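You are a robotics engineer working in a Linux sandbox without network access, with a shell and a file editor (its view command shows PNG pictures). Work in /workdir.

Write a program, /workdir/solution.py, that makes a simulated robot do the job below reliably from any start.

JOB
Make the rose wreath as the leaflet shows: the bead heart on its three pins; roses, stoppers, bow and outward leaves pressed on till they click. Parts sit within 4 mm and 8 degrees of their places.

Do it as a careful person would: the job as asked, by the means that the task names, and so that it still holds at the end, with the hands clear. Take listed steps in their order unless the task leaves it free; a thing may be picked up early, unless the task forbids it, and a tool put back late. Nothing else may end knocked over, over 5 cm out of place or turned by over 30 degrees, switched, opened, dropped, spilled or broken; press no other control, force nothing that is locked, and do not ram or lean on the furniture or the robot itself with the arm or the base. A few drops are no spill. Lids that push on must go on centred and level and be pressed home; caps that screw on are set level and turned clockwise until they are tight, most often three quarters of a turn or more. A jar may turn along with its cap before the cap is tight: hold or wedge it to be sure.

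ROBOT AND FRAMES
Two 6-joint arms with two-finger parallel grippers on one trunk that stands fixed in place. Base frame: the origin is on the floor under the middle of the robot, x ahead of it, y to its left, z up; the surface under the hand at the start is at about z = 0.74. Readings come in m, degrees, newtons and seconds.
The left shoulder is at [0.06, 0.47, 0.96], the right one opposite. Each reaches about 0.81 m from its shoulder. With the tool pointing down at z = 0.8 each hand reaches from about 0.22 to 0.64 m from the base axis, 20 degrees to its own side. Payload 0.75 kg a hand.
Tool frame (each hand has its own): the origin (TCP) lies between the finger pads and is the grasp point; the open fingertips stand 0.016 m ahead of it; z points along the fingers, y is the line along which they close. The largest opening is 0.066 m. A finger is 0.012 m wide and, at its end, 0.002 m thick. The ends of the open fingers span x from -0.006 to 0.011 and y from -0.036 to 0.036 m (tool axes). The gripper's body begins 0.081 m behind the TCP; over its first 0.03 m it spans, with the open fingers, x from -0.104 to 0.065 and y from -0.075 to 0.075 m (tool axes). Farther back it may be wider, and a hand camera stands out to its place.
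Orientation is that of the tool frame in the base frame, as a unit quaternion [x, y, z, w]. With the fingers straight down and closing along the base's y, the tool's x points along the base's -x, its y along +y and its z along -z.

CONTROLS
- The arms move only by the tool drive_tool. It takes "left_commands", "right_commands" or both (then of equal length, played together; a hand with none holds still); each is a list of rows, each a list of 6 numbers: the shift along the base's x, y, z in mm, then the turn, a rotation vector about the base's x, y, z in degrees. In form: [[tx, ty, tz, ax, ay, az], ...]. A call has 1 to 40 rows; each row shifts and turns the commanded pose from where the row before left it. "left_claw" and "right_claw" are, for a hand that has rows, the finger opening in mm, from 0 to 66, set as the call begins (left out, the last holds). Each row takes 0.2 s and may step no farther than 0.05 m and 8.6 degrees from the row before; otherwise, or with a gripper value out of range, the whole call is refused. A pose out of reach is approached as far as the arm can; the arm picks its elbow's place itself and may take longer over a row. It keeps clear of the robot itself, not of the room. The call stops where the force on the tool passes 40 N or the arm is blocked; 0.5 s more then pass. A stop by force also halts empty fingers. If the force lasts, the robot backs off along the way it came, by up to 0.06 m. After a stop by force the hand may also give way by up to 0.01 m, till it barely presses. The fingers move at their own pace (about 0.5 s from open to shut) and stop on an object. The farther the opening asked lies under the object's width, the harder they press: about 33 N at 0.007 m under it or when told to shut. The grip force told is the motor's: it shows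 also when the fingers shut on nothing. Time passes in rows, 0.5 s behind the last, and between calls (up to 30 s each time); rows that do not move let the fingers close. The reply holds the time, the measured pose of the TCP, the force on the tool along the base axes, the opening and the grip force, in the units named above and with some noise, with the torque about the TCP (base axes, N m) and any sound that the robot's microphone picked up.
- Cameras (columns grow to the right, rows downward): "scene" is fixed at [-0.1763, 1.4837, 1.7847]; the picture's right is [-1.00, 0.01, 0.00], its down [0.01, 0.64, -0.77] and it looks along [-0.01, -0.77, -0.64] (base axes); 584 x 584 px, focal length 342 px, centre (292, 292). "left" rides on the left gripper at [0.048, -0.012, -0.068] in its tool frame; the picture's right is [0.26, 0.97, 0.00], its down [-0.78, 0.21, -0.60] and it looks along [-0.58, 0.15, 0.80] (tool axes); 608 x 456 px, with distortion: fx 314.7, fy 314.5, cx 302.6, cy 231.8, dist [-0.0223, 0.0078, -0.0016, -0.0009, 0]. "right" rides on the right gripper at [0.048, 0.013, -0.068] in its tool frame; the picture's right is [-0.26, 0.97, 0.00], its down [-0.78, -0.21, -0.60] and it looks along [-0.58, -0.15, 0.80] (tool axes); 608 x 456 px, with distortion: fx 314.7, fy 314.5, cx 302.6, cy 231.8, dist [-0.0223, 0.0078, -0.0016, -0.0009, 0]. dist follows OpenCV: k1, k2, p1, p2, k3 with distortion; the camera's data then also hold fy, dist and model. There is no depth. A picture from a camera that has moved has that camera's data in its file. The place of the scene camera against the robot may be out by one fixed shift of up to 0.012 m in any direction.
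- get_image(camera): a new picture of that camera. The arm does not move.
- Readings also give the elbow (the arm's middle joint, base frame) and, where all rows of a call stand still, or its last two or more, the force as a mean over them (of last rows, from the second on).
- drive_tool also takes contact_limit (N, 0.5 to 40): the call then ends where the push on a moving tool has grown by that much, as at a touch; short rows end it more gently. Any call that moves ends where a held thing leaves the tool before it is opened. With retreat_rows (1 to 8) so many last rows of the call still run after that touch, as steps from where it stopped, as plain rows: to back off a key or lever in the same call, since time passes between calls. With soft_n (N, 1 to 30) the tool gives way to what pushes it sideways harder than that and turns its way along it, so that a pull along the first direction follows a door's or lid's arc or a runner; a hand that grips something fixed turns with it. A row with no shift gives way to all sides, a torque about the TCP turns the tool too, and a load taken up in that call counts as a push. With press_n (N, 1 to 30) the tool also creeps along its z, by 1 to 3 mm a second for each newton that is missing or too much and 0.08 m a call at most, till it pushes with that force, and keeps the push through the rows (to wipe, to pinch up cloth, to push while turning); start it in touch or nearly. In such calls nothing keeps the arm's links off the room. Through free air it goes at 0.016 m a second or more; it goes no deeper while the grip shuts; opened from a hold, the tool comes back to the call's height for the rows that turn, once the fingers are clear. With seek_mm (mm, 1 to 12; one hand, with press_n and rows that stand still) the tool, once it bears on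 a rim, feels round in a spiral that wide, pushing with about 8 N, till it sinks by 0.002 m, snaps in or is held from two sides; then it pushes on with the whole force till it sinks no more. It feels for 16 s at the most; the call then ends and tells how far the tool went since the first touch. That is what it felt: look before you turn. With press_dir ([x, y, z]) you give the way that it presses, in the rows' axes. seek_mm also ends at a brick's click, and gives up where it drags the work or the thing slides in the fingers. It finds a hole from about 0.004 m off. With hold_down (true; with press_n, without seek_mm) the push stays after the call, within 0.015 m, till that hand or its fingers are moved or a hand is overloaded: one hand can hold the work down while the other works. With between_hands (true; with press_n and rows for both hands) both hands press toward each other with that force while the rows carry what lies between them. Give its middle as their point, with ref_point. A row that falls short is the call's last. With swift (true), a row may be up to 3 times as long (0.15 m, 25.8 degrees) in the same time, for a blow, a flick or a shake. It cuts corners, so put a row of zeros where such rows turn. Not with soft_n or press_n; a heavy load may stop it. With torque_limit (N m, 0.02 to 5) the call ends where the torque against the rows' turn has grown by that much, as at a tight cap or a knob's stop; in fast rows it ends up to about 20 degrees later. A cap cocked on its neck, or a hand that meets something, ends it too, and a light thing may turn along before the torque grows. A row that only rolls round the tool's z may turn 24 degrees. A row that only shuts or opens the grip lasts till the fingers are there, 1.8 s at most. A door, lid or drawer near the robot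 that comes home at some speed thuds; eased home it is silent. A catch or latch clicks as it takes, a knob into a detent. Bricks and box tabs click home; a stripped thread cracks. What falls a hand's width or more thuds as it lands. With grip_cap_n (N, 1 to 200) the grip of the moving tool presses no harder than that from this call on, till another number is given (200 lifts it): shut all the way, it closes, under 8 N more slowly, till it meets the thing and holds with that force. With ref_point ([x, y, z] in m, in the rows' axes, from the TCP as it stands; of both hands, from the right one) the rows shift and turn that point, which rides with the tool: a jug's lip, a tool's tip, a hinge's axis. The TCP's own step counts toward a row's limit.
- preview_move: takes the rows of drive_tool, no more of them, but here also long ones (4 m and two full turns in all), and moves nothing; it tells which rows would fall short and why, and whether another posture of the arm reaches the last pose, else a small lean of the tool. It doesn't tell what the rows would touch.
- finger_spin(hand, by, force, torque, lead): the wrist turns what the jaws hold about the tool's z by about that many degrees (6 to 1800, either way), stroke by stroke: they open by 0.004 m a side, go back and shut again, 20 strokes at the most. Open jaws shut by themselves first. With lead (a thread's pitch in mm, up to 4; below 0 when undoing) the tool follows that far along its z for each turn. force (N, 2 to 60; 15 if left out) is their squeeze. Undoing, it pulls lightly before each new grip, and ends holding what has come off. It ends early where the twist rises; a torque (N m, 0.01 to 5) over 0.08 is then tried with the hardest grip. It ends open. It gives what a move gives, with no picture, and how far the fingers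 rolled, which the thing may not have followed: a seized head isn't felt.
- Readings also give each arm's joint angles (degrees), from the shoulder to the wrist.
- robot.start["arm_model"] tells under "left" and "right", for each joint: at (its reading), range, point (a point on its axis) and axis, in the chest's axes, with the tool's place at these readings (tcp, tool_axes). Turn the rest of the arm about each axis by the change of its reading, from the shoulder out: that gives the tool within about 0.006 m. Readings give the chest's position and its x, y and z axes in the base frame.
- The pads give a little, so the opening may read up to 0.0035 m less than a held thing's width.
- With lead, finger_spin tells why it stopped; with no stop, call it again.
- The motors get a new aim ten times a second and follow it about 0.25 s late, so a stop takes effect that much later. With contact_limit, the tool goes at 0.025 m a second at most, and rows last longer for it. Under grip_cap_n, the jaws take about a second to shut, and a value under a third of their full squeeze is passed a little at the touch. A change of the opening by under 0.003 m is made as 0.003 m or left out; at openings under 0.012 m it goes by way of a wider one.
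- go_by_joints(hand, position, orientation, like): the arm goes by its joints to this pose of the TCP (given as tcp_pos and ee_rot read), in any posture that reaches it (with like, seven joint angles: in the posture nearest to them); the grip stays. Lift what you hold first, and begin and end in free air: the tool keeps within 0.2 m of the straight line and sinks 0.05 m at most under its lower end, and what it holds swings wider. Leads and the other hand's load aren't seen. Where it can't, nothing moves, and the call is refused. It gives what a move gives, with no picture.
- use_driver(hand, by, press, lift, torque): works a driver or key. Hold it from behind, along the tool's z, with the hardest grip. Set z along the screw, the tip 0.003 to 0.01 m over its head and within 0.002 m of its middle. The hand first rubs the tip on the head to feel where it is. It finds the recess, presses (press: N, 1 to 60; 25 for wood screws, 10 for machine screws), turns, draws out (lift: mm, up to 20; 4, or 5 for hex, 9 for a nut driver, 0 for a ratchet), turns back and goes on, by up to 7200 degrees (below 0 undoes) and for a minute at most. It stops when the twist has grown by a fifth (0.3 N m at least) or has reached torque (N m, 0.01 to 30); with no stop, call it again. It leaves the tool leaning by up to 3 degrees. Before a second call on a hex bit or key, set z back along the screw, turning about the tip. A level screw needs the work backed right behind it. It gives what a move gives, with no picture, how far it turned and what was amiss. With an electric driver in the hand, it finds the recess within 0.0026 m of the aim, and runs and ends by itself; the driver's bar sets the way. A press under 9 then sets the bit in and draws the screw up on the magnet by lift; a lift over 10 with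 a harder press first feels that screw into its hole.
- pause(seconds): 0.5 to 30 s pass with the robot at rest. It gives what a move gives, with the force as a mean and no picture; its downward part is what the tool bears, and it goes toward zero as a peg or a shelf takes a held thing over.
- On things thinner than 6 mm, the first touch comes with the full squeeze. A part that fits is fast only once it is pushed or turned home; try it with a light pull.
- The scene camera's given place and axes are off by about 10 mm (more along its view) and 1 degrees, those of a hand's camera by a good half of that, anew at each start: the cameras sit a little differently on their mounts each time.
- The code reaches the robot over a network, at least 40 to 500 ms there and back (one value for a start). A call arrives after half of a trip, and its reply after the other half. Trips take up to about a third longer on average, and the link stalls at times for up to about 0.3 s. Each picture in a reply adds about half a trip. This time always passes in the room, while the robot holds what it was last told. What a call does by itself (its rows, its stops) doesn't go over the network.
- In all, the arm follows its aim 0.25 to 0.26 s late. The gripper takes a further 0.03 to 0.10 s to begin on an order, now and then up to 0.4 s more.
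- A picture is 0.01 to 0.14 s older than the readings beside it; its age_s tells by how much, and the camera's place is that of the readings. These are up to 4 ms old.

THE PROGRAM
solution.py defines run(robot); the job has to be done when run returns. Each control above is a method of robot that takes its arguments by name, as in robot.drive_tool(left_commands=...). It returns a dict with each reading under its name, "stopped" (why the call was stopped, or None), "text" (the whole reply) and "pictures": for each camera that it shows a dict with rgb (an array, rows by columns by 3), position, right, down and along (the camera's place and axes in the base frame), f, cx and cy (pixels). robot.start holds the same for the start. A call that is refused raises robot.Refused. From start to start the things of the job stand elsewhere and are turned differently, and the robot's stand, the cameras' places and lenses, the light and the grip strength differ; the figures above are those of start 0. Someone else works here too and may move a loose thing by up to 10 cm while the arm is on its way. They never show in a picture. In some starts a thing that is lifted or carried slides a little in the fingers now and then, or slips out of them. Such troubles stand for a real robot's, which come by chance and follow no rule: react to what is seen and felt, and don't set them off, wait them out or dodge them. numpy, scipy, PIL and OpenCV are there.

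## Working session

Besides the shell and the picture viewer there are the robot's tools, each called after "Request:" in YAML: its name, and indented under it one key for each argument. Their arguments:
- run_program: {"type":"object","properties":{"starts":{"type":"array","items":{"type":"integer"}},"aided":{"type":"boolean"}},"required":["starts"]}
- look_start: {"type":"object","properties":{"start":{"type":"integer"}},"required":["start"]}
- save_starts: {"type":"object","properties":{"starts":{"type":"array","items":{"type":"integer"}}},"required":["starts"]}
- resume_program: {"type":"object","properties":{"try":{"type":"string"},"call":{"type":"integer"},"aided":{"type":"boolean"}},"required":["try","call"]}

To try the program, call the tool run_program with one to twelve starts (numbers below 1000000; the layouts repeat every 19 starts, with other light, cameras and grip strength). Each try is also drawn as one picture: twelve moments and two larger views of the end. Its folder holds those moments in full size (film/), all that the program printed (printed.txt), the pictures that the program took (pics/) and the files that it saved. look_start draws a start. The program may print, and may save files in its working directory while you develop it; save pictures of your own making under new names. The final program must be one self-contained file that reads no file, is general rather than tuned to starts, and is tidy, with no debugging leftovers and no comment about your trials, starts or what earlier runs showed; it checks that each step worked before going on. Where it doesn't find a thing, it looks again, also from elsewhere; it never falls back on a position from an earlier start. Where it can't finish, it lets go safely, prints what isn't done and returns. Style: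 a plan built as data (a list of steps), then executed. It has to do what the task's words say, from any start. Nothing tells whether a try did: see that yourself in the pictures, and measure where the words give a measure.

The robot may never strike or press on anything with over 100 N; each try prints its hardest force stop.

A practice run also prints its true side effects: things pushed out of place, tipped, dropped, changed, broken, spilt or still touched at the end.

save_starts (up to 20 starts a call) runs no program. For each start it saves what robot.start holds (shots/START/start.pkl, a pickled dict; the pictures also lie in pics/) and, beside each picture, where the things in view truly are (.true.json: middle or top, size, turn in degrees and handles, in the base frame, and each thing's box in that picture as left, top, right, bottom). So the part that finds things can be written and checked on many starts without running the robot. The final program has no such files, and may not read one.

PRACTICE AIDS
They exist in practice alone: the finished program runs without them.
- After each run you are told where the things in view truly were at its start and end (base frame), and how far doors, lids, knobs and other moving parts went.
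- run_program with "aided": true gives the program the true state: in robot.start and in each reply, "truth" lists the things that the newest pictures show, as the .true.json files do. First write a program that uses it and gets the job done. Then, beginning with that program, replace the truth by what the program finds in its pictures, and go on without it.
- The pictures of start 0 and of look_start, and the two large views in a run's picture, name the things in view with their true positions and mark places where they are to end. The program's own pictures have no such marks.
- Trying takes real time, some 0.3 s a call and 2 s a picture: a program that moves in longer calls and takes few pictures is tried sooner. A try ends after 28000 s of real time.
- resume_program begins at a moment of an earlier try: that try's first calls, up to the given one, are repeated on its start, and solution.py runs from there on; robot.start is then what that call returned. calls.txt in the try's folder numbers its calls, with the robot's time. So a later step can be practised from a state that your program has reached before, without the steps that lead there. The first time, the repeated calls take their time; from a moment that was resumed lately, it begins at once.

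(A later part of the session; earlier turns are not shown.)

Request:
run_program:
  starts: [2,3]
  aided: true

```text
start 2: the program ran to its end; ended at 1682 s after 776 calls; force stops 0; side effects: none; picture: runs/010_start2/film.png
truly, at the start (base frame, m): pegged heart form middle [0.356, 0.07, 0.762], turned -90.0 degrees; leaf sprig middle [0.256, 0.297, 0.75], turned -84.0 degrees; leaf sprig middle [0.255, 0.177, 0.75], turned -132.0 degrees; leaf sprig middle [0.524, 0.342, 0.75], turned 121.0 degrees; leaf sprig middle [0.56, 0.517, 0.75], turned -77.0 degrees; eyelet bead heart middle [0.34, 0.427, 0.747], turned -87.0 degrees; cream silk rose middle [0.503, -0.315, 0.76], turned 10.0 degrees; cream silk rose middle [0.358, -0.179, 0.76], turned -157.0 degrees; cream silk rose middle [0.425, -0.326, 0.76], turned -3.0 degrees; pink silk rose middle [0.246, -0.208, 0.76], turned -179.0 degrees; pink silk rose middle [0.558, -0.123, 0.76], turned -20.0 degrees; red silk rose middle [0.235, -0.363, 0.76], turned -21.0 degrees; red silk rose middle [0.436, -0.185, 0.76], turned -108.0 degrees; pink silk rose middle [0.523, -0.236, 0.76], turned 54.0 degrees; pink silk rose middle [0.61, -0.314, 0.76], turned -6.0 degrees; pink silk rose middle [0.317, -0.348, 0.76], turned -44.0 degrees
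truly, at the end (base frame, m): pegged heart form middle [0.355, 0.065, 0.762], turned -90.0 degrees; leaf sprig middle [0.256, 0.297, 0.75], turned -84.0 degrees; leaf sprig middle [0.255, 0.177, 0.75], turned -132.0 degrees; leaf sprig middle [0.524, 0.342, 0.75], turned 121.0 degrees; leaf sprig middle [0.56, 0.517, 0.75], turned -77.0 degrees; eyelet bead heart middle [0.34, 0.427, 0.747], turned -87.0 degrees; cream silk rose middle [0.428, 0.03, 0.784], turned 46.0 degrees; cream silk rose middle [0.285, 0.065, 0.784], turned -134.0 degrees; cream silk rose middle [0.441, 0.121, 0.784], turned -104.0 degrees; pink silk rose middle [0.372, 0.145, 0.785], turned -1.0 degrees; red silk rose middle [0.235, -0.363, 0.76], turned -21.0 degrees; pink silk rose middle [0.327, 0.093, 0.784], turned 37.0 degrees; pink silk rose middle [0.224, -0.142, 0.76], turned -36.0 degrees; red stopper middle [0.588, 0.287, 0.75], turned -27.0 degrees; red stopper middle [0.411, 0.377, 0.75], turned -108.0 degrees; red stopper middle [0.724, 0.331, 0.75], turned -36.0 degrees

start 3: the program ran to its end; ended at 860 s after 439 calls; force stops 0; side effects: none; picture: runs/010_start3/film.png
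truly, at the start (base frame, m): pegged heart form middle [0.392, 0.07, 0.762], turned -90.0 degrees; leaf sprig middle [0.352, 0.399, 0.75], turned -108.0 degrees; leaf sprig middle [0.305, 0.189, 0.75], turned -101.0 degrees; leaf sprig middle [0.636, 0.54, 0.75], turned 14.0 degrees; leaf sprig middle [0.573, 0.425, 0.75], turned -90.0 degrees; eyelet bead heart middle [0.37, 0.408, 0.747], turned -90.0 degrees; cream silk rose middle [0.429, -0.146, 0.76], turned -80.0 degrees; cream silk rose middle [0.25, -0.233, 0.76], turned 95.0 degrees; cream silk rose middle [0.529, -0.189, 0.76], turned 88.0 degrees; pink silk rose middle [0.597, -0.284, 0.76], turned 150.0 degrees; pink silk rose middle [0.633, -0.183, 0.76], turned -17.0 degrees; red silk rose middle [0.288, -0.315, 0.76], turned 160.0 degrees; red silk rose middle [0.372, -0.38, 0.76], turned -81.0 degrees; pink silk rose middle [0.339, -0.167, 0.76], turned -118.0 degrees; pink silk rose middle [0.258, -0.145, 0.76], turned -2.0 degrees; pink silk rose middle [0.44, -0.228, 0.76], turned 159.0 degrees
truly, at the end (base frame, m): pegged heart form middle [0.389, 0.071, 0.762], turned -90.0 degrees; leaf sprig middle [0.352, 0.399, 0.75], turned -108.0 degrees; leaf sprig middle [0.414, 0.24, 0.774], turned 11.0 degrees; leaf sprig middle [0.539, -0.033, 0.774], turned -114.0 degrees; leaf sprig middle [0.537, 0.179, 0.774], turned -65.0 degrees; eyelet bead heart middle [0.37, 0.408, 0.747], turned -90.0 degrees; cream silk rose middle [0.429, -0.146, 0.76], turned -80.0 degrees; cream silk rose middle [0.25, -0.233, 0.76], turned 95.0 degrees; cream silk rose middle [0.529, -0.189, 0.76], turned 88.0 degrees; pink silk rose middle [0.597, -0.284, 0.76], turned 150.0 degrees; pink silk rose middle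 [0.633, -0.183, 0.76], turned -17.0 degrees; red silk rose middle [0.288, -0.315, 0.76], turned 160.0 degrees; red silk rose middle [0.372, -0.38, 0.76], turned -81.0 degrees; pink silk rose middle [0.339, -0.167, 0.76], turned -118.0 degrees; pink silk rose middle [0.258, -0.145, 0.76], turned -2.0 degrees; pink silk rose middle [0.44, -0.228, 0.76], turned 159.0 degrees
```

```bash
cd /workdir; ls; ls runs; wc -l src/*.py; cat runs/010_start2/out.txt | head -200
```

```text
dev
pics
runs
shots
solution.py
src
start0
tools
view
002_start1
003_start0
004_start3
004_start7
005_start10
005_start15
005_start2
005_start5
006_start15
006_start2
006_start5
007_start2
007_start5
008_start2
008_start5
009_start0
009_start3
009_start6
010_start2
010_start3
   89 src/a_base.py
  145 src/b_arm.py
  109 src/c_view.py
  113 src/d_calib.py
   66 src/e_shapes.py
  185 src/f_find.py
  116 src/g_room.py
  201 src/h_bench.py
  238 src/j_job.py
   15 src/p_plan.py
 1277 total
form guess 6.58 2
calib left 8 0.12 [-6.87, -1.24, 3.61] [0.31, -0.28, -0.11, -0.0, 0.06, 0.13, -1.99, 0.44, 2.49]
calib right 18 0.15 [8.97, -0.8, -7.26] [0.05, -0.05, -0.09, 0.03, 0.08, 0.28, 1.32, -2.69, -2.46]
survey {'red rose': [[244.0, -362.0], [346.0, -542.0]], 'cream rose': [[508.0, -312.0], [428.0, -324.0], [358.0, -178.0]], 'pink rose': [[616.0, -310.0], [324.0, -346.0], [560.0, -124.0], [526.0, -232.0], [248.0, -214.0], [428.0, -400.0]], 'bead heart': [[326.0, 429.0]], 'leaf sprig': [[539.0, 358.0], [237.0, 293.0], [538.0, 516.0], [241.0, 190.0]], 'bow': [[263.0, -65.0]], 'stopper': [[586.0, 292.0], [408.0, 380.0], [720.0, 336.0]]} [0.65, 0.08] 481
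red rose [30.0, 27.0] right from [346.0, -542.0] cost 1.73 lean 24.0 via None call 57
   inspect [-8.34, 13.23] 0.39 1.0
   inspect [-3.67, -1.61] 0.38 1.0
TROUBLE the red rose is no longer where it was
survey {'red rose': [[244.0, -362.0], [346.0, -542.0]], 'cream rose': [[508.0, -312.0], [434.0, -324.0], [360.0, -178.0]], 'pink rose': [[324.0, -346.0], [560.0, -124.0], [614.0, -310.0], [526.0, -232.0], [248.0, -212.0], [428.0, -400.0]], 'bead heart': [[326.0, 428.0]], 'leaf sprig': [[539.0, 358.0], [237.0, 293.0], [241.0, 190.0], [538.0, 515.0]], 'bow': [[263.0, -65.0]], 'stopper': [[586.0, 292.0], [408.0, 380.0], [722.0, 338.0]]} [0.65, 0.08] 480
red rose [30.0, 27.0] right from [346.0, -542.0] cost 1.73 lean 24.0 via None call 77
   inspect [-9.76, 11.62] 0.38 1.0
   inspect [-3.83, -2.11] 0.4 1.0
TROUBLE the red rose is no longer where it was
survey {'red rose': [[244.0, -362.0], [344.0, -540.0]], 'cream rose': [[508.0, -312.0], [434.0, -324.0], [358.0, -178.0]], 'pink rose': [[324.0, -346.0], [560.0, -124.0], [614.0, -310.0], [526.0, -232.0], [248.0, -214.0], [428.0, -400.0]], 'bead heart': [[326.0, 429.0]], 'leaf sprig': [[539.0, 358.0], [237.0, 293.0], [241.0, 190.0], [538.0, 516.0]], 'bow': [[263.0, -65.0]], 'stopper': [[586.0, 292.0], [408.0, 380.0], [720.0, 336.0]]} [0.65, 0.08] 470
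red rose [30.0, 27.0] right from [344.0, -540.0] cost 1.73 lean 24.0 via None call 97
   inspect [-6.48, 10.57] 0.42 1.0
   inspect [-1.75, -1.73] 0.32 1.0
TROUBLE the red rose is no longer where it was
survey {'red rose': [[244.0, -362.0], [346.0, -542.0]], 'cream rose': [[508.0, -312.0], [434.0, -324.0], [360.0, -178.0]], 'pink rose': [[324.0, -346.0], [558.0, -124.0], [614.0, -310.0], [526.0, -232.0], [248.0, -214.0], [428.0, -400.0]], 'bead heart': [[326.0, 429.0]], 'leaf sprig': [[540.0, 358.0], [241.0, 190.0], [538.0, 515.0], [236.0, 293.0]], 'bow': [[263.0, -65.0]], 'stopper': [[586.0, 292.0], [408.0, 380.0], [722.0, 338.0]]} [0.65, 0.08] 479
red rose [30.0, 27.0] right from [346.0, -542.0] cost 1.73 lean 24.0 via None call 117
   inspect [-7.36, 10.74] 0.36 1.0
   inspect [-3.59, -1.97] 0.38 1.0
TROUBLE the red rose is no longer where it was
survey {'red rose': [[244.0, -362.0], [346.0, -542.0]], 'cream rose': [[508.0, -312.0], [428.0, -324.0], [358.0, -178.0]], 'pink rose': [[324.0, -346.0], [558.0, -124.0], [526.0, -232.0], [248.0, -214.0], [614.0, -310.0], [428.0, -400.0]], 'bead heart': [[326.0, 428.0]], 'leaf sprig': [[540.0, 358.0], [539.0, 516.0], [237.0, 293.0], [241.0, 190.0]], 'bow': [[263.0, -65.0]], 'stopper': [[408.0, 380.0], [586.0, 292.0], [724.0, 338.0]]} [0.65, 0.08] 475
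red rose [30.0, 27.0] right from [346.0, -542.0] cost 1.73 lean 24.0 via None call 137
   inspect [-7.51, 10.87] 0.36 1.0
   inspect [-3.69, -1.99] 0.37 1.0
TROUBLE the red rose is no longer where it was
survey {'red rose': [[244.0, -362.0], [344.0, -540.0]], 'cream rose': [[508.0, -312.0], [434.0, -324.0], [358.0, -178.0]], 'pink rose': [[324.0, -346.0], [526.0, -232.0], [614.0, -310.0], [558.0, -124.0], [248.0, -214.0], [428.0, -400.0]], 'bead heart': [[326.0, 429.0]], 'leaf sprig': [[539.0, 358.0], [237.0, 293.0], [538.0, 516.0], [241.0, 190.0]], 'bow': [[263.0, -65.0]], 'stopper': [[588.0, 292.0], [408.0, 380.0], [722.0, 338.0]]} [0.65, 0.08] 475
red rose [30.0, 27.0] right from [344.0, -540.0] cost 1.73 lean 24.0 via None call 157
   inspect [-6.22, 10.34] 0.39 1.0
   inspect [-1.9, -1.77] 0.31 0.97
TROUBLE the red rose is no longer where it was
survey {'red rose': [[244.0, -362.0], [346.0, -540.0]], 'cream rose': [[508.0, -312.0], [434.0, -324.0], [360.0, -178.0]], 'pink rose': [[324.0, -346.0], [526.0, -232.0], [560.0, -124.0], [614.0, -310.0], [248.0, -214.0], [428.0, -400.0]], 'bead heart': [[326.0, 428.0]], 'leaf sprig': [[539.0, 358.0], [236.0, 293.0], [538.0, 516.0], [241.0, 190.0]], 'bow': [[263.0, -65.0]], 'stopper': [[588.0, 292.0], [408.0, 380.0], [722.0, 336.0]]} [0.65, 0.08] 476
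TROUBLE the red rose could not be brought to its place
survey {'red rose': [[244.0, -362.0], [346.0, -542.0]], 'cream rose': [[508.0, -312.0], [428.0, -324.0], [358.0, -178.0]], 'pink rose': [[324.0, -346.0], [526.0, -232.0], [614.0, -310.0], [558.0, -124.0], [428.0, -400.0], [248.0, -214.0]], 'bead heart': [[326.0, 429.0]], 'leaf sprig': [[540.0, 358.0], [538.0, 516.0], [241.0, 190.0], [237.0, 293.0]], 'bow': [[263.0, -65.0]], 'stopper': [[586.0, 292.0], [408.0, 380.0], [722.0, 338.0]]} [0.65, 0.08] 463
red rose [30.0, -27.0] right from [346.0, -542.0] cost 0.43 lean 8.0 via None call 198
   inspect [3.52, 2.95] 0.54 1.0
   inspect [0.73, -1.53] 0.41 1.0
TROUBLE the red rose is no longer where it was
survey {'red rose': [[244.0, -362.0], [346.0, -542.0]], 'cream rose': [[508.0, -312.0], [428.0, -324.0], [358.0, -178.0]], 'pink rose': [[324.0, -346.0], [614.0, -310.0], [526.0, -232.0], [558.0, -124.0], [248.0, -214.0], [428.0, -400.0]], 'bead heart': [[326.0, 428.0]], 'leaf sprig': [[540.0, 358.0], [237.0, 293.0], [538.0, 516.0], [241.0, 190.0]], 'bow': [[263.0, -65.0]], 'stopper': [[588.0, 292.0], [408.0, 380.0], [722.0, 338.0]]} [0.65, 0.08] 480
red rose [30.0, -27.0] right from [346.0, -542.0] cost 0.43 lean 8.0 via None call 218
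   inspect [3.62, 2.79] 0.51 1.0
   inspect [0.58, -1.88] 0.43 1.0
TROUBLE the red rose is no longer where it was
survey {'red rose': [[244.0, -362.0], [346.0, -542.0]], 'cream rose': [[508.0, -312.0], [430.0, -326.0], [358.0, -178.0]], 'pink rose': [[324.0, -346.0], [614.0, -310.0], [526.0, -232.0], [558.0, -124.0], [248.0, -214.0], [428.0, -400.0]], 'bead heart': [[326.0, 428.0]], 'leaf sprig': [[539.0, 358.0], [237.0, 293.0], [538.0, 516.0], [241.0, 190.0]], 'bow': [[263.0, -65.0]], 'stopper': [[586.0, 292.0], [722.0, 338.0], [408.0, 382.0]]} [0.65, 0.08] 469
red rose [30.0, -27.0] right from [346.0, -542.0] cost 0.43 lean 8.0 via None call 238
   inspect [3.41, 2.85] 0.51 1.0
   inspect [0.63, -1.58] 0.4 1.0
TROUBLE the red rose is no longer where it was
survey {'red rose': [[244.0, -362.0], [346.0, -542.0]], 'cream rose': [[508.0, -312.0], [428.0, -324.0], [358.0, -178.0]], 'pink rose': [[324.0, -346.0], [614.0, -310.0], [558.0, -124.0], [526.0, -232.0], [248.0, -214.0], [428.0, -400.0]], 'bead heart': [[326.0, 429.0]], 'leaf sprig': [[539.0, 358.0], [237.0, 293.0], [241.0, 190.0], [538.0, 516.0]], 'bow': [[263.0, -65.0]], 'stopper': [[588.0, 292.0], [408.0, 380.0], [722.0, 338.0]]} [0.65, 0.08] 474
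red rose [30.0, -27.0] right from [346.0, -542.0] cost 0.43 lean 8.0 via None call 258
   inspect [3.58, 2.96] 0.49 1.0
   inspect [0.92, -1.42] 0.42 1.0
TROUBLE the red rose is no longer where it was
survey {'red rose': [[244.0, -362.0], [346.0, -542.0]], 'cream rose': [[508.0, -312.0], [430.0, -326.0], [360.0, -178.0]], 'pink rose': [[324.0, -346.0], [526.0, -232.0], [560.0, -124.0], [614.0, -310.0], [248.0, -214.0], [430.0, -400.0]], 'bead heart': [[326.0, 429.0]], 'leaf sprig': [[539.0, 358.0], [237.0, 293.0], [538.0, 516.0], [241.0, 190.0]], 'bow': [[263.0, -65.0]], 'stopper': [[586.0, 292.0], [408.0, 380.0], [722.0, 338.0]]} [0.65, 0.08] 466
red rose [30.0, -27.0] right from [346.0, -542.0] cost 0.43 lean 8.0 via None call 278
   inspect [3.47, 2.88] 0.49 1.0
   inspect [0.34, -1.48] 0.42 1.0
TROUBLE the red rose is no longer where it was
survey {'red rose': [[244.0, -362.0], [346.0, -542.0]], 'cream rose': [[508.0, -312.0], [428.0, -324.0], [358.0, -178.0]], 'pink rose': [[324.0, -346.0], [560.0, -124.0], [614.0, -310.0], [526.0, -232.0], [248.0, -214.0], [428.0, -400.0]], 'bead heart': [[326.0, 428.0]], 'leaf sprig': [[539.0, 358.0], [237.0, 293.0], [538.0, 516.0], [241.0, 190.0]], 'bow': [[263.0, -65.0]], 'stopper': [[588.0, 292.0], [408.0, 380.0], [722.0, 338.0]]} [0.65, 0.08] 467
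red rose [30.0, -27.0] right from [346.0, -542.0] cost 0.43 lean 8.0 via None call 298
   inspect [3.94, 2.85] 0.5 1.0
   inspect [0.55, -1.19] 0.41 1.0
TROUBLE the red rose is no longer where it was
survey {'red rose': [[244.0, -362.0], [346.0, -542.0]], 'cream rose': [[508.0, -312.0], [428.0, -324.0], [358.0, -178.0]], 'pink rose': [[616.0, -310.0], [324.0, -346.0], [558.0, -124.0], [526.0, -232.0], [248.0, -214.0], [428.0, -400.0]], 'bead heart': [[326.0, 429.0]], 'leaf sprig': [[539.0, 358.0], [237.0, 293.0], [241.0, 190.0], [538.0, 516.0]], 'bow': [[263.0, -65.0]], 'stopper': [[588.0, 292.0], [408.0, 380.0], [722.0, 338.0]]} [0.65, 0.08] 481
TROUBLE the red rose could not be brought to its place
survey {'red rose': [[244.0, -362.0], [346.0, -542.0]], 'cream rose': [[508.0, -312.0], [434.0, -324.0], [358.0, -178.0]], 'pink rose': [[324.0, -346.0], [558.0, -124.0], [526.0, -232.0], [614.0, -310.0], [248.0, -214.0], [428.0, -400.0]], 'bead heart': [[326.0, 428.0]], 'leaf sprig': [[539.0, 358.0], [538.0, 516.0], [241.0, 190.0], [237.0, 293.0]], 'bow': [[262.0, -65.0]], 'stopper': [[586.0, 292.0], [408.0, 380.0], [720.0, 336.0]]} [0.65, 0.08] 461
cream rose [82.0, 36.0] right from [434.0, -324.0] cost 3.37 lean 32.0 via None call 339
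   inspect [-1.16, 0.5] 0.77 1.0
   at [-0.76, 0.57, 0.59] 0
   shut [0.06, 0.05, 0.23] 0.44 w 43.3 g 32.7 grip [15.98, 0.05, 32.21]
   held [1.25, 0.38, 0.32] [-0.59, 2.23, 0.19] q 0.43 w 43.3
   form [0.44, 0.45] 1.08 rough [-0.09, -0.15] q 0.91 [np.float64(0.04), np.float64(0.06), np.float64(1.0)]
     glide [0.63, -5.02, 28.85] rot [-0.78, 0.72, -0.48] F [5.8, 8.41, -1.82] 
     near [-0.57, -0.05, 28.57] rot [0.13, -0.14, 0.19] F [1.21, 2.21, 0.89] 
     in [0.87, 1.71, 20.3] rot [0.77, -0.42, -0.11] F [-0.5, -1.18, 4.27] 
   held [1.3, -0.54, 0.4] [0.78, 2.54, 0.92] q 0.28 w 43.3
   form [-0.03, -0.1] 0.99 rough [-0.56, -0.65] q 0.88 [np.float64(0.04), np.float64(0.06), np.float64(1.0)]
     glide [-1.19, -1.09, 38.68] rot [-0.11, 0.11, -0.14] F [-0.68, -1.51, 1.17] 
     near [-1.37, 0.29, 26.4] rot [0.27, -0.23, 0.43] F [-0.41, 0.2, 1.35] 
     near [-1.24, -0.2, 22.46] rot [0.15, -0.09, 0.13] F [-1.25, -1.77, 1.28] 
     near [-0.23, 1.21, 23.34] rot [0.53, -0.26, 0.04] F [-0.04, 0.41, 1.24] 
     near [-0.68, -0.68, 20.8] rot [0.41, 0.08, -0.17] F [0.56, 1.1, 0.52] 
     in [0.05, 0.4, 18.96] rot [0.6, -0.11, -0.03] F [-4.34, -5.33, 5.16] 
   held [0.69, 0.19, 0.48] [-0.39, 1.85, 0.33] q 0.32 w 43.1
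   form [0.49, 0.19] 1.0 rough [-0.08, -0.51] q 0.89 [np.float64(0.04), np.float64(0.06), np.float64(1.0)]
     glide [-1.72, 1.66, 40.93] rot [0.44, 0.08, 0.41] F [0.63, 1.16, 1.44] 
     near [-0.9, -1.47, 23.05] rot [0.11, 0.27, -0.22] F [0.79, 1.68, 1.46] 
     near [-0.89, -2.0, 19.32] rot [-0.1, 0.28, -0.05] F [-3.2, -4.75, 1.01] 
     near [1.04, -0.59, 19.88] rot [0.52, 0.02, 0.08] F [1.67, 3.25, -1.65] 
     near [1.89, -1.35, 21.35] rot [0.4, -0.12, -0.12] F [3.21, 4.03, -2.04] 
     in [1.39, 0.7, 20.65] rot [0.88, -0.27, -0.14] F [-0.72, -2.39, 2.74] 
   held [1.6, -0.27, -0.29] [0.41, 2.5, 0.95] q 0.35 w 43.1
   form [-0.03, 0.27] 1.02 rough [-0.55, -0.46] q 0.89 [np.float64(0.04), np.float64(0.06), np.float64(1.0)]
     glide [-2.88, 2.54, 40.44] rot [0.35, -0.13, 0.34] F [0.21, 1.24, 1.33] 
     near [0.41, -1.15, 25.47] rot [-0.16, 0.16, 0.08] F [-0.06, 0.25, 1.43] 
     near [1.32, -1.35, 23.98] rot [-0.14, -0.04, -0.12] F [0.9, 0.77, 1.35] 
     near [0.66, -2.1, 20.12] rot [-0.38, 0.25, -0.25] F [-2.58, -4.77, 1.68] 
     near [0.73, -0.26, 20.7] rot [0.07, -0.04, -0.31] F [1.22, 1.71, -1.4] 
     in [1.04, 1.73, 20.41] rot [0.47, -0.33, 0.15] F [-2.87, -5.67, 5.15] 
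TROUBLE the cream rose did not go on its peg
survey {'red rose': [[242.0, -362.0], [346.0, -542.0]], 'cream rose': [[508.0, -312.0], [358.0, -178.0]], 'pink rose': [[616.0, -310.0], [324.0, -346.0], [558.0, -124.0], [526.0, -232.0], [248.0, -214.0], [428.0, -400.0]], 'bead heart': [[326.0, 429.0]], 'leaf sprig': [[539.0, 358.0], [237.0, 293.0], [538.0, 516.0], [241.0, 190.0]], 'bow': [[263.0, -65.0]], 'stopper': [[586.0, 292.0], [408.0, 380.0], [720.0, 336.0]]} [0.65, 0.08] 514
cream rose [82.0, -36.0] right from [508.0, -312.0] cost 0.67 lean 16.0 via None call 400
   inspect [0.39, -0.31] 0.84 1.0
   at [0.4, 1.37, -0.63] 0
   shut [1.53, 0.19, -0.46] 0.62 w 43.1 g 33.1 grip [10.33, -0.33, 34.38]
   held [-0.47, -0.7, -0.28] [0.97, -1.03, 0.05] q 0.67 w 43.1
   form [0.1, -0.1] 1.15 rough [-0.26, -0.38] q 0.92 [np.float64(0.07), np.float64(0.19), np.float64(1.0)]
     glide [-1.04, -1.49, 34.71] rot [-0.29, -0.13, -0.42] F [0.52, 1.1, 1.37] 
     near [-0.43, -0.85, 24.95] rot [-0.09, 0.03, 0.19] F [0.18, 0.74, 1.25] 
     in [-0.55, -1.22, 9.17] rot [0.01, 0.07, 0.15] F [0.21, 1.24, 1.72] 
     down [-0.61, -1.07, 2.04] rot [0.42, -0.23, -0.0] F [0.15, 1.52, 2.44] 
     press 5 [-0.99, -1.38, 1.41] rot [0.21, -0.1, 0.16] F [0.13, 0.61, 7.29] 
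     press 10 [-1.04, -1.3, 0.78] rot [-0.01, -0.23, 0.4] F [-0.68, 1.9, 11.22] snap
   form [-0.31, -1.39] 1.11 rough [-0.81, -1.52] q 0.9 [np.float64(0.1), np.float64(0.2)]
cream rose [-61.0, 0.0] right from [358.0, -178.0] cost 0.05 lean 8.0 via None call 419
   inspect [4.04, 0.23] 0.9 1.0
   at [1.36, -0.13, 0.56] 0
   shut [1.05, 0.37, -0.44] 0.83 w 43.3 g 33.1 grip [6.67, -0.64, 36.53]
   held [0.57, -0.6, -0.01] [0.82, 0.74, 0.53] q 0.56 w 43.3
   form [-0.08, 0.68] 1.01 rough [-0.27, -0.04] q 0.9 [np.float64(0.19), np.float64(0.37), np.float64(1.0)]
     glide [0.03, -1.95, 31.41] rot [-0.43, -0.09, -0.33] F [3.14, 8.16, -0.94] 
     near [0.29, 0.68, 29.61] rot [0.29, -0.22, 0.38] F [0.39, 1.12, 1.51] 
     in [0.01, -0.67, 11.12] rot [-0.42, 0.01, 0.03] F [0.39, 0.69, 1.19] 
     down [-0.27, -0.75, 1.68] rot [-0.1, -0.05, -0.1] F [-0.64, -1.95, 4.41] 
     press 5 [-0.15, -1.01, 0.44] rot [-0.35, -0.1, 0.06] F [-0.85, -1.03, 8.95] snap
   form [0.13, -0.34] 1.1 rough [0.25, -0.59] q 0.89 [np.float64(0.27), np.float64(0.43)]
pink rose [-19.0, -28.0] right from [526.0, -232.0] cost 0.14 lean 8.0 via None call 436
   inspect [1.89, -0.92] 0.92 1.0
   at [0.79, 0.24, 0.26] 0
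   shut [0.63, 0.19, -0.97] 0.86 w 43.3 g 32.8 grip [6.76, -0.25, 36.47]
   held [0.8, -0.35, -0.62] [0.63, 0.67, -0.27] q 0.47 w 43.3
   form [-0.35, 0.1] 1.11 rough [-0.26, 0.32] q 0.81 [np.float64(0.23), np.float64(0.26), np.float64(0.81)]
     glide [0.26, -2.07, 34.66] rot [-0.18, -0.11, 0.01] F [1.24, 1.46, 1.14] 
     near [-1.01, -0.53, 25.86] rot [-0.18, -0.12, -0.01] F [-0.07, -0.1, 1.59] 
     near [-1.38, -0.26, 22.65] rot [-0.21, 0.04, -0.01] F [-1.39, -1.8, 1.11] 
     near [-0.18, 1.35, 20.08] rot [-0.0, -0.25, -0.04] F [-0.85, -1.11, 0.54] 
     near [-1.46, -0.98, 21.52] rot [-0.39, 0.17, 0.01] F [2.19, 4.0, -1.22] 
     in [0.36, 1.94, 19.65] rot [0.51, -0.37, 0.17] F [-1.07, -0.38, 4.7] 
   held [0.89, -0.32, -0.55] [0.67, 0.86, -0.11] q 0.62 w 43.3
   form [0.06, 0.37] 1.05 rough [0.12, 0.57] q 0.8 [np.float64(0.22), np.float64(0.28), np.float64(1.0)]
     glide [0.94, -0.07, 40.13] rot [0.16, -0.29, 0.06] F [0.88, 1.53, 1.21] 
     near [0.31, -1.15, 25.52] rot [0.05, -0.23, -0.14] F [0.78, 0.89, 1.38] 
     near [-0.55, -0.81, 23.81] rot [-0.02, -0.32, -0.15] F [0.41, 0.35, 1.46] 
     in [-0.04, -0.21, 16.13] rot [0.07, -0.39, -0.18] F [-0.09, -1.21, 4.89] 
     down [-0.27, -0.86, 1.8] rot [-0.2, -0.37, -0.2] F [0.22, -0.61, 3.57] 
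     press 5 [-0.15, -0.96, 1.4] rot [-0.19, -0.38, -0.04] F [-1.14, -1.72, 8.27] 
     press 10 [-0.02, -0.83, 0.72] rot [-0.13, -0.74, 0.34] F [0.73, 2.29, 14.17] snap
   form [0.39, -0.18] 1.12 rough [0.19, 0.1] q 0.8 [np.float64(0.24), np.float64(0.28)]
pink rose [-19.0, 28.0] right from [616.0, -310.0] cost 0.68 lean 16.0 via None call 464
   inspect [0.24, 0.65] 0.87 1.0
   at [-0.08, 0.17, -0.74] 1
   shut [-0.45, -0.96, -0.34] 0.61 w 43.3 g 32.8 grip [8.9, -0.85, 34.26]
   held [0.29, -0.18, 0.11] [0.13, 0.5, 0.56] q 0.6 w 43.3
   form [0.33, 0.14] 1.03 rough [0.25, -0.44] q 0.89 [np.float64(0.16), np.float64(0.19), np.float64(1.0)]
     glide [1.53, -2.44, 33.29] rot [-0.53, 0.09, 0.01] F [-1.33, -1.69, 0.79] 
     near [1.6, 0.14, 23.95] rot [-0.11, 0.07, -0.1] F [0.79, 0.69, 1.02] 
     near [1.06, -3.02, 21.73] rot [-0.9, 0.29, -0.16] F [-1.37, -3.64, 0.62] 
     near [0.37, -0.03, 22.33] rot [-0.23, 0.29, -0.24] F [2.52, 4.96, -1.04] 
     in [0.29, -0.15, 17.08] rot [0.02, -0.01, 0.13] F [0.8, 1.35, 3.28] 
   held [-0.06, -0.24, 0.31] [0.25, 0.17, 0.58] q 0.5 w 43.3
   form [-0.19, -0.17] 1.0 rough [-0.04, -0.66] q 0.84 [np.float64(0.12), np.float64(0.2), np.float64(1.0)]
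     glide [-1.95, -0.1, 38.6] rot [0.47, 0.15, -0.05] F [1.26, 2.06, 0.9] 
     near [-2.77, -1.72, 23.98] rot [-0.3, 0.46, 0.28] F [-2.74, -5.31, 0.63] 
     near [0.05, 2.0, 23.94] rot [0.62, -0.21, 0.3] F [0.11, 0.4, 0.8] 
     near [-0.59, 0.75, 22.29] rot [0.38, -0.16, -0.12] F [1.33, 2.95, 0.97] 
     in [0.06, -0.42, 16.46] rot [0.14, 0.21, -0.01] F [-1.04, -1.75, 1.42] 
     down [-0.27, -0.66, 4.15] rot [0.02, 0.39, -0.02] F [-1.27, -1.27, 1.34] 
     press 5 [-0.38, -1.47, 1.93] rot [-0.15, 0.42, 0.07] F [-0.43, 1.08, 4.9] 
     press 10 [-0.9, -2.08, 0.4] rot [-0.32, 0.45, 0.16] F [-0.64, 2.22, 8.63] snap
   form [-0.62, -3.17] 1.61 rough [-0.1, -2.99] q 0.86 [np.float64(0.18), np.float64(0.28)]
pink rose [27.0, -80.0] right from [428.0, -400.0] cost 0.05 lean 8.0 via None call 493
   inspect [2.19, 1.72] 0.94 1.0
   at [-0.4, -0.03, 0.2] 0
   shut [0.38, -0.77, -0.18] 0.71 w 43.6 g 33.0 grip [5.81, -0.86, 35.98]
   held [1.24, -0.16, -0.53] [0.23, 1.33, 0.77] q 0.73 w 43.6
   form [-0.4, -0.25] 1.65 rough [-0.99, -0.19] q 0.78 [np.float64(0.22), np.float64(0.39), np.float64(0.38)]
     glide [3.06, -2.44, 35.59] rot [-0.06, -0.01, -0.4] F [0.85, 1.15, 0.92] 
     near [0.16, -1.32, 25.76] rot [-0.25, -0.01, 0.08] F [0.82, 0.76, 1.08] 
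     near [-0.67, -0.62, 21.37] rot [-0.19, -0.1, 0.07] F [0.65, 0.45, 1.07] 
     in [0.09, 0.42, 18.82] rot [0.08, -0.34, -0.05] F [-0.47, -1.8, 6.63] 
   held [1.26, -0.07, -0.69] [-0.0, 1.29, 0.93] q 0.61 w 43.6
   form [0.06, -0.03] 1.66 rough [-0.37, 0.09] q 0.8 [np.float64(0.23), np.float64(0.44), np.float64(0.81)]
     glide [-0.54, 1.9, 39.52] rot [0.76, -0.14, 0.13] F [-0.13, 1.1, 1.77] 
     near [-0.6, -0.1, 24.65] rot [0.08, -0.13, 0.24] F [0.19, 0.41, 1.36] 
     in [-1.58, -1.63, 12.19] rot [-0.35, 0.43, -0.08] F [-1.14, -1.41, 1.65] 
     down [-1.75, -1.67, 2.18] rot [-0.46, 0.64, -0.25] F [-0.34, -0.18, 3.7] 
     press 5 [-1.54, -1.87, 1.88] rot [-0.46, 0.64, -0.25] F [0.59, 1.85, 8.97] 
     press 10 [-1.54, -2.07, 0.98] rot [-0.46, 0.64, -0.35] F [2.06, 4.65, 13.22] snap
   form [-1.56, -2.2] 1.74 rough [-2.08, -1.91] q 0.8 [np.float64(0.24), np.float64(0.57)]
pink rose [27.0, 80.0] right from [558.0, -124.0] cost 3.38 lean 32.0 via None call 518
   inspect [3.14, 4.12] 0.71 1.0
   at [0.39, 0.59, -0.08] 0
   shut [0.72, -0.01, 0.3] 0.38 w 43.1 g 33.0 grip [17.29, -0.58, 30.65]
   held [0.68, 0.11, 0.49] [-0.49, 1.7, -0.17] q 0.42 w 43.1
   form [1.04, 0.83] 1.46 rough [-0.04, -0.03] q 0.85 [np.float64(0.02), np.float64(0.17), np.float64(1.0)]
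     glide [-1.43, -2.63, 27.53] rot [-0.7, 0.28, 0.25] F [4.43, 9.26, -1.78] 
     near [-1.14, -1.89, 22.63] rot [-0.12, 0.07, 0.1] F [0.83, 1.49, -0.31] 
     near [0.41, 0.15, 23.56] rot [0.53, -0.35, 0.04] F [0.11, 1.08, 0.11] 
```

```bash
cd /workdir; cat src/a_base.py src/b_arm.py src/c_view.py
```

```text
import functools
import itertools
from collections import namedtuple

import cv2
import numpy as np
from scipy.ndimage import map_coordinates
from scipy.optimize import least_squares
from scipy.spatial import ConvexHull
from scipy.spatial.transform import Rotation

TABLE = 0.74
HANDS = ("left", "right")
inv = np.linalg.inv
norm = np.linalg.norm
rad = np.radians


class Trouble(Exception):
    """A step did not go as planned."""


# ---------------------------------------------------------------- poses

def rot_y(a):
    c, s = np.cos(a), np.sin(a)
    return np.array([[c, 0, s], [0, 1, 0], [-s, 0, c]])


def rot_z(a):
    c, s = np.cos(a), np.sin(a)
    return np.array([[c, -s, 0], [s, c, 0], [0, 0, 1]])


def frame(rot=None, pos=(0, 0, 0)):
    m = np.eye(4)
    m[:3, 3] = pos
    if rot is not None:
        m[:3, :3] = rot
    return m


def twist(v):
    """The pose with shift v[:3] and rotation vector v[3:]."""
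    return frame(cv2.Rodrigues(np.array(v[3:6], float))[0], v[:3])


def turn_between(a, b):
    """Rotation vector, in base axes, that turns pose a into pose b."""
    return Rotation.from_matrix(b[:3, :3] @ a[:3, :3].T).as_rotvec()


def level(x, y, z, yaw):
    return frame(rot_z(yaw), (x, y, z))


def shifted(m, d):
    return frame(m[:3, :3], m[:3, 3] + d)


def raised(m, dz):
    return shifted(m, (0, 0, dz))


def apply(m, points):
    return np.asarray(points) @ m[:3, :3].T + m[:3, 3]


def wrap(a):
    return (a + np.pi) % (2 * np.pi) - np.pi


def yaw_of(m):
    return np.arctan2(m[1, 0] - m[0, 1], m[0, 0] + m[1, 1])


def tool_pose(pos, heading, lean):
    """Fingers down, the camera looking along heading, the fingertips swung that way by lean."""
    return frame(rot_z(heading) @ rot_y(-lean) @ np.diag([-1.0, 1, -1]), pos)


def circle(radius, z=0.0, n=24):
    a = np.arange(n) * 2 * np.pi / n
    return np.c_[radius * np.cos(a), radius * np.sin(a), np.full(n, z)]
def say(*a):  #dbg
    print(*[np.round(x, 2).tolist() if isinstance(x, (float, np.floating, np.ndarray)) else x for x in a])  #dbg
def note(tag, **kw):  #dbg
    if NOTES: NOTES[0](tag, **kw)  #dbg
NOTES = []  #dbg
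# ---------------------------------------------------------------- arms

class Arm:
    """One arm: its kinematics, their calibration, and motion that allows for soft joints with friction.

    Joint vectors q are the motors' readings: pan, shoulder, elbow, roll, pitch, spin.
    Poses are true ones unless a name says otherwise."""

    UPPER, CRANK, FORE, HAND = np.hypot(0.3, 0.05955), np.arctan2(0.05955, 0.3), 0.3, 0.1997
    LOW, HIGH = rad([-170, -100, 20, -120, 7, -174]), rad([170, 71, 172, 120, 124, 174])
    PLAY = rad([0.21, 0.62, 0.42, 0.08, 0.04, 0.22])
    STIFFNESS = np.array([43, 265, 227, 10.4, 37, 10.4])

    def __init__(self, robot, side):
        self.robot, self.side, self.reply = robot, side, robot.start
        model = robot.start["arm_model"][side]
        self.shoulder = np.array(robot.start["chest position"]) + model["point"][1]
        told = frame(Rotation.from_matrix(np.transpose(model["tool_axes"])).as_matrix(), robot.start[side + "_tcp_pos"])
        self.told_mount = inv(told) @ camera_pose(robot.start["pictures"][side])
        self.mat_colour = mat_colour(robot.start["pictures"][side]["rgb"])
        self.play, self.sent, self.sounds = np.zeros(6), self.joints, ""
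        self.set_errors(np.zeros(18))

    def set_errors(self, errors):
        """Camera mount (6), joint zeros (6) and the place of the arm's foot (6)."""
        self.errors = errors
        self.mount = twist(np.r_[errors[:3], 0, 0, 0]) @ self.told_mount @ twist(np.r_[0, 0, 0, errors[3:6]])
        self.zeros = errors[6:12]
        self.foot = frame(pos=self.shoulder) @ twist(errors[12:]) @ frame(pos=-self.shoulder)

    def forward(self, q):
        upper = rot_z(q[0]) @ rot_y(q[1])
        fore = upper @ rot_y(q[2])
        tool = fore @ rot_z(q[3]) @ rot_y(q[4]) @ rot_z(q[5])
        reach = upper @ [np.sin(self.CRANK), 0, np.cos(self.CRANK)] * self.UPPER + fore[:, 2] * self.FORE
        return frame(tool, self.shoulder + reach + tool[:, 2] * self.HAND)

    def inverse(self, m):
        """Joint angles for a pose or an array of poses; beyond the arm's reach, those of the stretched arm."""
        x, y, z = np.moveaxis(m[..., :3, 3] - m[..., :3, 2] * self.HAND - self.shoulder, -1, 0)
        bend = np.arccos(np.clip((x * x + y * y + z * z - self.UPPER ** 2 - self.FORE ** 2) / (2 * self.UPPER * self.FORE), -1, 1))
        pan = np.arctan2(y, x)
        slope = np.arctan2(np.hypot(x, y), z) + np.arctan2(self.UPPER * np.sin(bend), self.FORE + self.UPPER * np.cos(bend))
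        along = np.stack([np.cos(pan) * np.sin(slope), np.sin(pan) * np.sin(slope), np.cos(slope)], -1)
        across = np.stack([-np.sin(pan), np.cos(pan), 0 * pan], -1)
        r = np.stack([np.cross(across, along), across, along], -2) @ m[..., :3, :3]
        return np.stack([pan, slope - bend - self.CRANK, bend + self.CRANK, np.arctan2(r[..., 1, 2], r[..., 0, 2]),
                         np.arccos(np.clip(r[..., 2, 2], -1, 1)), np.arctan2(r[..., 2, 1], -r[..., 2, 0])], -1)

    def pose_at(self, q):
        return self.foot @ self.forward(q + self.zeros)

    def joints_for(self, m):
        return self.inverse(inv(self.foot) @ m) - self.zeros

    def margin(self, m):
        """How far the joints stay from their limits at this pose, in radians."""
        q = self.joints_for(m)
        return np.minimum(q - self.LOW, self.HIGH - q).min(-1)

    def jacobian(self, q, point):
        """How a point that rides with the tool moves, and how the tool turns, with each joint."""
        here = self.pose_at(q)
        steps = [self.pose_at(q + d) for d in np.eye(6) * 1e-5]
        return np.array([np.r_[apply(m, point) - apply(here, point), turn_between(here, m)] for m in steps]).T / 1e-5

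    def bearing(self, pos):
        return np.arctan2(pos[1] - self.shoulder[1], pos[0] - self.shoulder[0])

    def read(self, name):
        return self.reply[f"{self.side}_{name}"]

    @property
    def joints(self):
        return self.inverse(frame(Rotation.from_quat(self.read("ee_rot")).as_matrix(), self.read("tcp_pos")))

    @property
    def pose(self):
        return self.pose_at(self.joints)

    def look(self):
        return View(self, self.robot.get_image(camera=self.side)["pictures"][self.side])

    def send(self, commands, rest=2, claw=None):
        """Command these joint angles row by row. Returns why the call was stopped, if it was."""
        rows, last = [], self.sent
        for q in commands:
            a, b = self.forward(last), self.forward(q)
            n = int(max(norm(b[:3, 3] - a[:3, 3]) / 0.045, norm(turn_between(a, b)) / rad(8), abs(q - last).max() / rad(12))) + 1
            poses = [self.forward(step) for step in np.linspace(last, q, n + 1)]
            rows += [np.r_[(b[:3, 3] - a[:3, 3]) * 1000, np.degrees(turn_between(a, b))].tolist() for a, b in zip(poses, poses[1:])]
            last = q
        rows += [[0.0] * 6] * rest
        self.sent = last
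        options = {} if claw is None else {self.side + "_claw": float(min(claw, 0.066) * 1000)}
        for first in range(0, len(rows), 40):
            self.reply = self.robot.drive_tool(**{self.side + "_commands": rows[first:first + 40]}, **options)
            self.sounds += str(self.reply.get("heard") or "")
            if self.reply["stopped"]:
                self.sent, self.play = self.joints, np.zeros(6)
                break
        return self.reply["stopped"]

    def follow(self, path, touching=False, **options):
        """Go through these joint angles, each joint led by its friction's play.

        In free air the last command counts as carried out; in touch it may still be pressing."""
        at, commands = self.joints, []
        if not touching:
            self.sent = at + self.play
        for q in path:
            moves = abs(q - at) > rad(0.04)
            self.play, at = np.where(moves, np.sign(q - at) * self.PLAY, self.play), np.where(moves, q, at)
            commands.append(at + self.play)
        return self.send(commands, **options)

    def line(self, start, end, step):
        """Joint angles along a straight line between two poses."""
        q0, q1 = self.joints_for(start), self.joints_for(end)
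        n = int(max(norm(end[:3, 3] - start[:3, 3]) / step, abs(q1 - q0).max() / rad(7))) + 1
        return [self.joints_for(frame(self.pose_at(q0 + (q1 - q0) * t)[:3, :3], start[:3, 3] * (1 - t) + end[:3, 3] * t))
                for t in np.arange(1, n + 1) / n]

    def glide(self, pose, step=0.02, **options):
        return self.follow(self.line(self.pose, pose, step), **options)

    def steer(self, pose, point):
        """Joint angles that bring a point of the tool to where it is in this pose, with elbow and roll left alone."""
        q, used = self.joints, [0, 1, 4, 5]
        for _ in range(2):
            here = self.pose_at(q)
            miss = np.r_[apply(pose, point) - apply(here, point), turn_between(here, pose)[2]]
            q[used] += np.linalg.solve(self.jacobian(q, point)[np.ix_([0, 1, 2, 5], used)], miss)
        return q

    def nudge(self, pose, point, **options):
        q = self.steer(pose, point)
        rows = int(norm(apply(pose, point) - apply(self.pose, point)) / 0.005) + 1
        return self.follow(np.linspace(self.joints, q, rows + 1)[1:], **options)

    def load(self, point, force):
        """How far the commands have to lead the joints for this point of the tool to push down with a force."""
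        return -force * self.jacobian(self.joints, point)[2] / self.STIFFNESS


# ---------------------------------------------------------------- pictures

# One finger in the tool's frame, y counted from its inner face.
FINGER = np.array([(x, y, z) for z, xs, ys in [(16.8, (-3, 8), (0, 2.8)), (-50, (-25, 22), (5, 27)), (-60, (-25, 22), (5, 27))]
                   for x in xs for y in ys]) / 1000


def camera_pose(picture):
    axes = np.transpose([picture["right"], picture["down"], picture["along"]])
    return frame(Rotation.from_matrix(axes).as_matrix(), picture["position"])


def tints(rgb):
    """How much warmer than grey a colour is, and how much greener, whatever its brightness."""
    r, g, b = np.moveaxis(np.log(rgb + 6.0), -1, 0)
    return r - b, g - (r + b) / 2


def mat_colour(rgb):
    """The colour of the work mat: the bluest of the well-lit surfaces."""
    colours = blur(rgb.astype(np.float32), 2)[::4, ::4].reshape(-1, 3)
    warm, green = tints(colours)
    own = colours.mean(1) > 0.45 * np.percentile(colours.mean(1), 95)
    own &= warm < np.percentile(warm[own], 3) + 0.16
    own &= green < np.percentile(green[own], 10) + 0.05
    return np.median(colours[own], 0)


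class View:
    """A picture of a hand camera, with the arm's joints as it was taken. The mat is grey (120) in it."""

    def __init__(self, arm, picture):
        self.arm, self.raw = arm, picture["rgb"]
        self.joints = arm.inverse(camera_pose(picture) @ inv(arm.told_mount))
        self.opening = arm.read("grip_width")
        self.focal = np.array([picture["f"], picture["fy"]])
        self.centre = np.array([picture["cx"], picture["cy"]]) - 0.5
        self.dist = np.array(picture["dist"][:4])
        self.refresh()
        fingers = [(FINGER + (0, self.opening / 2, 0)) * (1, side, 1) for side in (1, -1)]
        self.fingers = cv2.dilate(self.cover(fingers, self.tool), disc(9))

    def refresh(self):
        self.tool = self.arm.pose_at(self.joints)
        self.camera = self.tool @ self.arm.mount

    @property
    def rgb(self):
        return self.raw * (120 / self.arm.mat_colour).astype(np.float32)

    def project(self, points, camera=None):
        camera = self.camera if camera is None else camera
        p = (np.asarray(points) - camera[:3, 3]) @ camera[:3, :3]
        x, y = (np.clip(p[..., i] / np.maximum(p[..., 2], 1e-3), -9, 9) for i in (0, 1))
        k1, k2, p1, p2 = self.dist
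        r2 = np.minimum(x * x + y * y, 4)
        k = 1 + k1 * r2 + k2 * r2 * r2
        bent = [x * k + 2 * p1 * x * y + p2 * (r2 + 2 * x * x), y * k + p1 * (r2 + 2 * y * y) + 2 * p2 * x * y]
        return np.stack(bent, -1) * self.focal + self.centre

    def rays(self, pixels):
        flat = (np.reshape(pixels, (-1, 1, 2)) - self.centre) / self.focal
        flat = cv2.undistortPoints(flat, np.eye(3), self.dist).reshape(-1, 2)
        return np.c_[flat, np.ones(len(flat))] @ self.camera[:3, :3].T

    def on_plane(self, pixels, z):
        d = self.rays(pixels)
        return self.camera[:3, 3] + d * ((z - self.camera[2, 3]) / np.minimum(d[:, 2], -1e-3))[:, None]

    def inside(self, pixels, border=3):
        size = np.array(self.raw.shape[1::-1])
        return ((pixels > border) & (pixels < size - 1 - border)).all(-1)

    def cover(self, pieces, pose):
        """Mask of the pixels that these convex pieces cover."""
        mask = np.zeros(self.raw.shape[:2], np.uint8)
        for piece in pieces:
            corners = hull(self.project(apply(pose, piece)))
            cv2.fillConvexPoly(mask, np.round(corners * 16).astype(np.int32), 1, shift=4)
        return mask

    def tinted(self, warm, green):
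        """Mask of the pixels whose tints lie in these ranges."""
        smooth = blur(self.rgb, 0.9)
        w, g = tints(smooth)
        return ((warm[0] < w) & (w < warm[1]) & (green[0] < g) & (g < green[1]) & (smooth.max(2) > 38)).astype(np.float32)


def sample(image, pixels):
    pixels = np.asarray(pixels, np.float32)
    if not pixels.size:
        return np.zeros(pixels.shape[:-1] + image.shape[2:], image.dtype)
    grid = pixels.reshape(len(pixels), -1, 2)
    values = cv2.remap(image, grid[..., 0], grid[..., 1], cv2.INTER_LINEAR, borderMode=cv2.BORDER_REPLICATE)
    return values.reshape(pixels.shape[:-1] + image.shape[2:])


def disc(size):
    return cv2.getStructuringElement(cv2.MORPH_ELLIPSE, (size, size))


def blur(image, sigma):
    return cv2.GaussianBlur(image, (0, 0), sigma)


def hull(pixels):
    return cv2.convexHull(np.asarray(pixels, np.float32))[:, 0]
```

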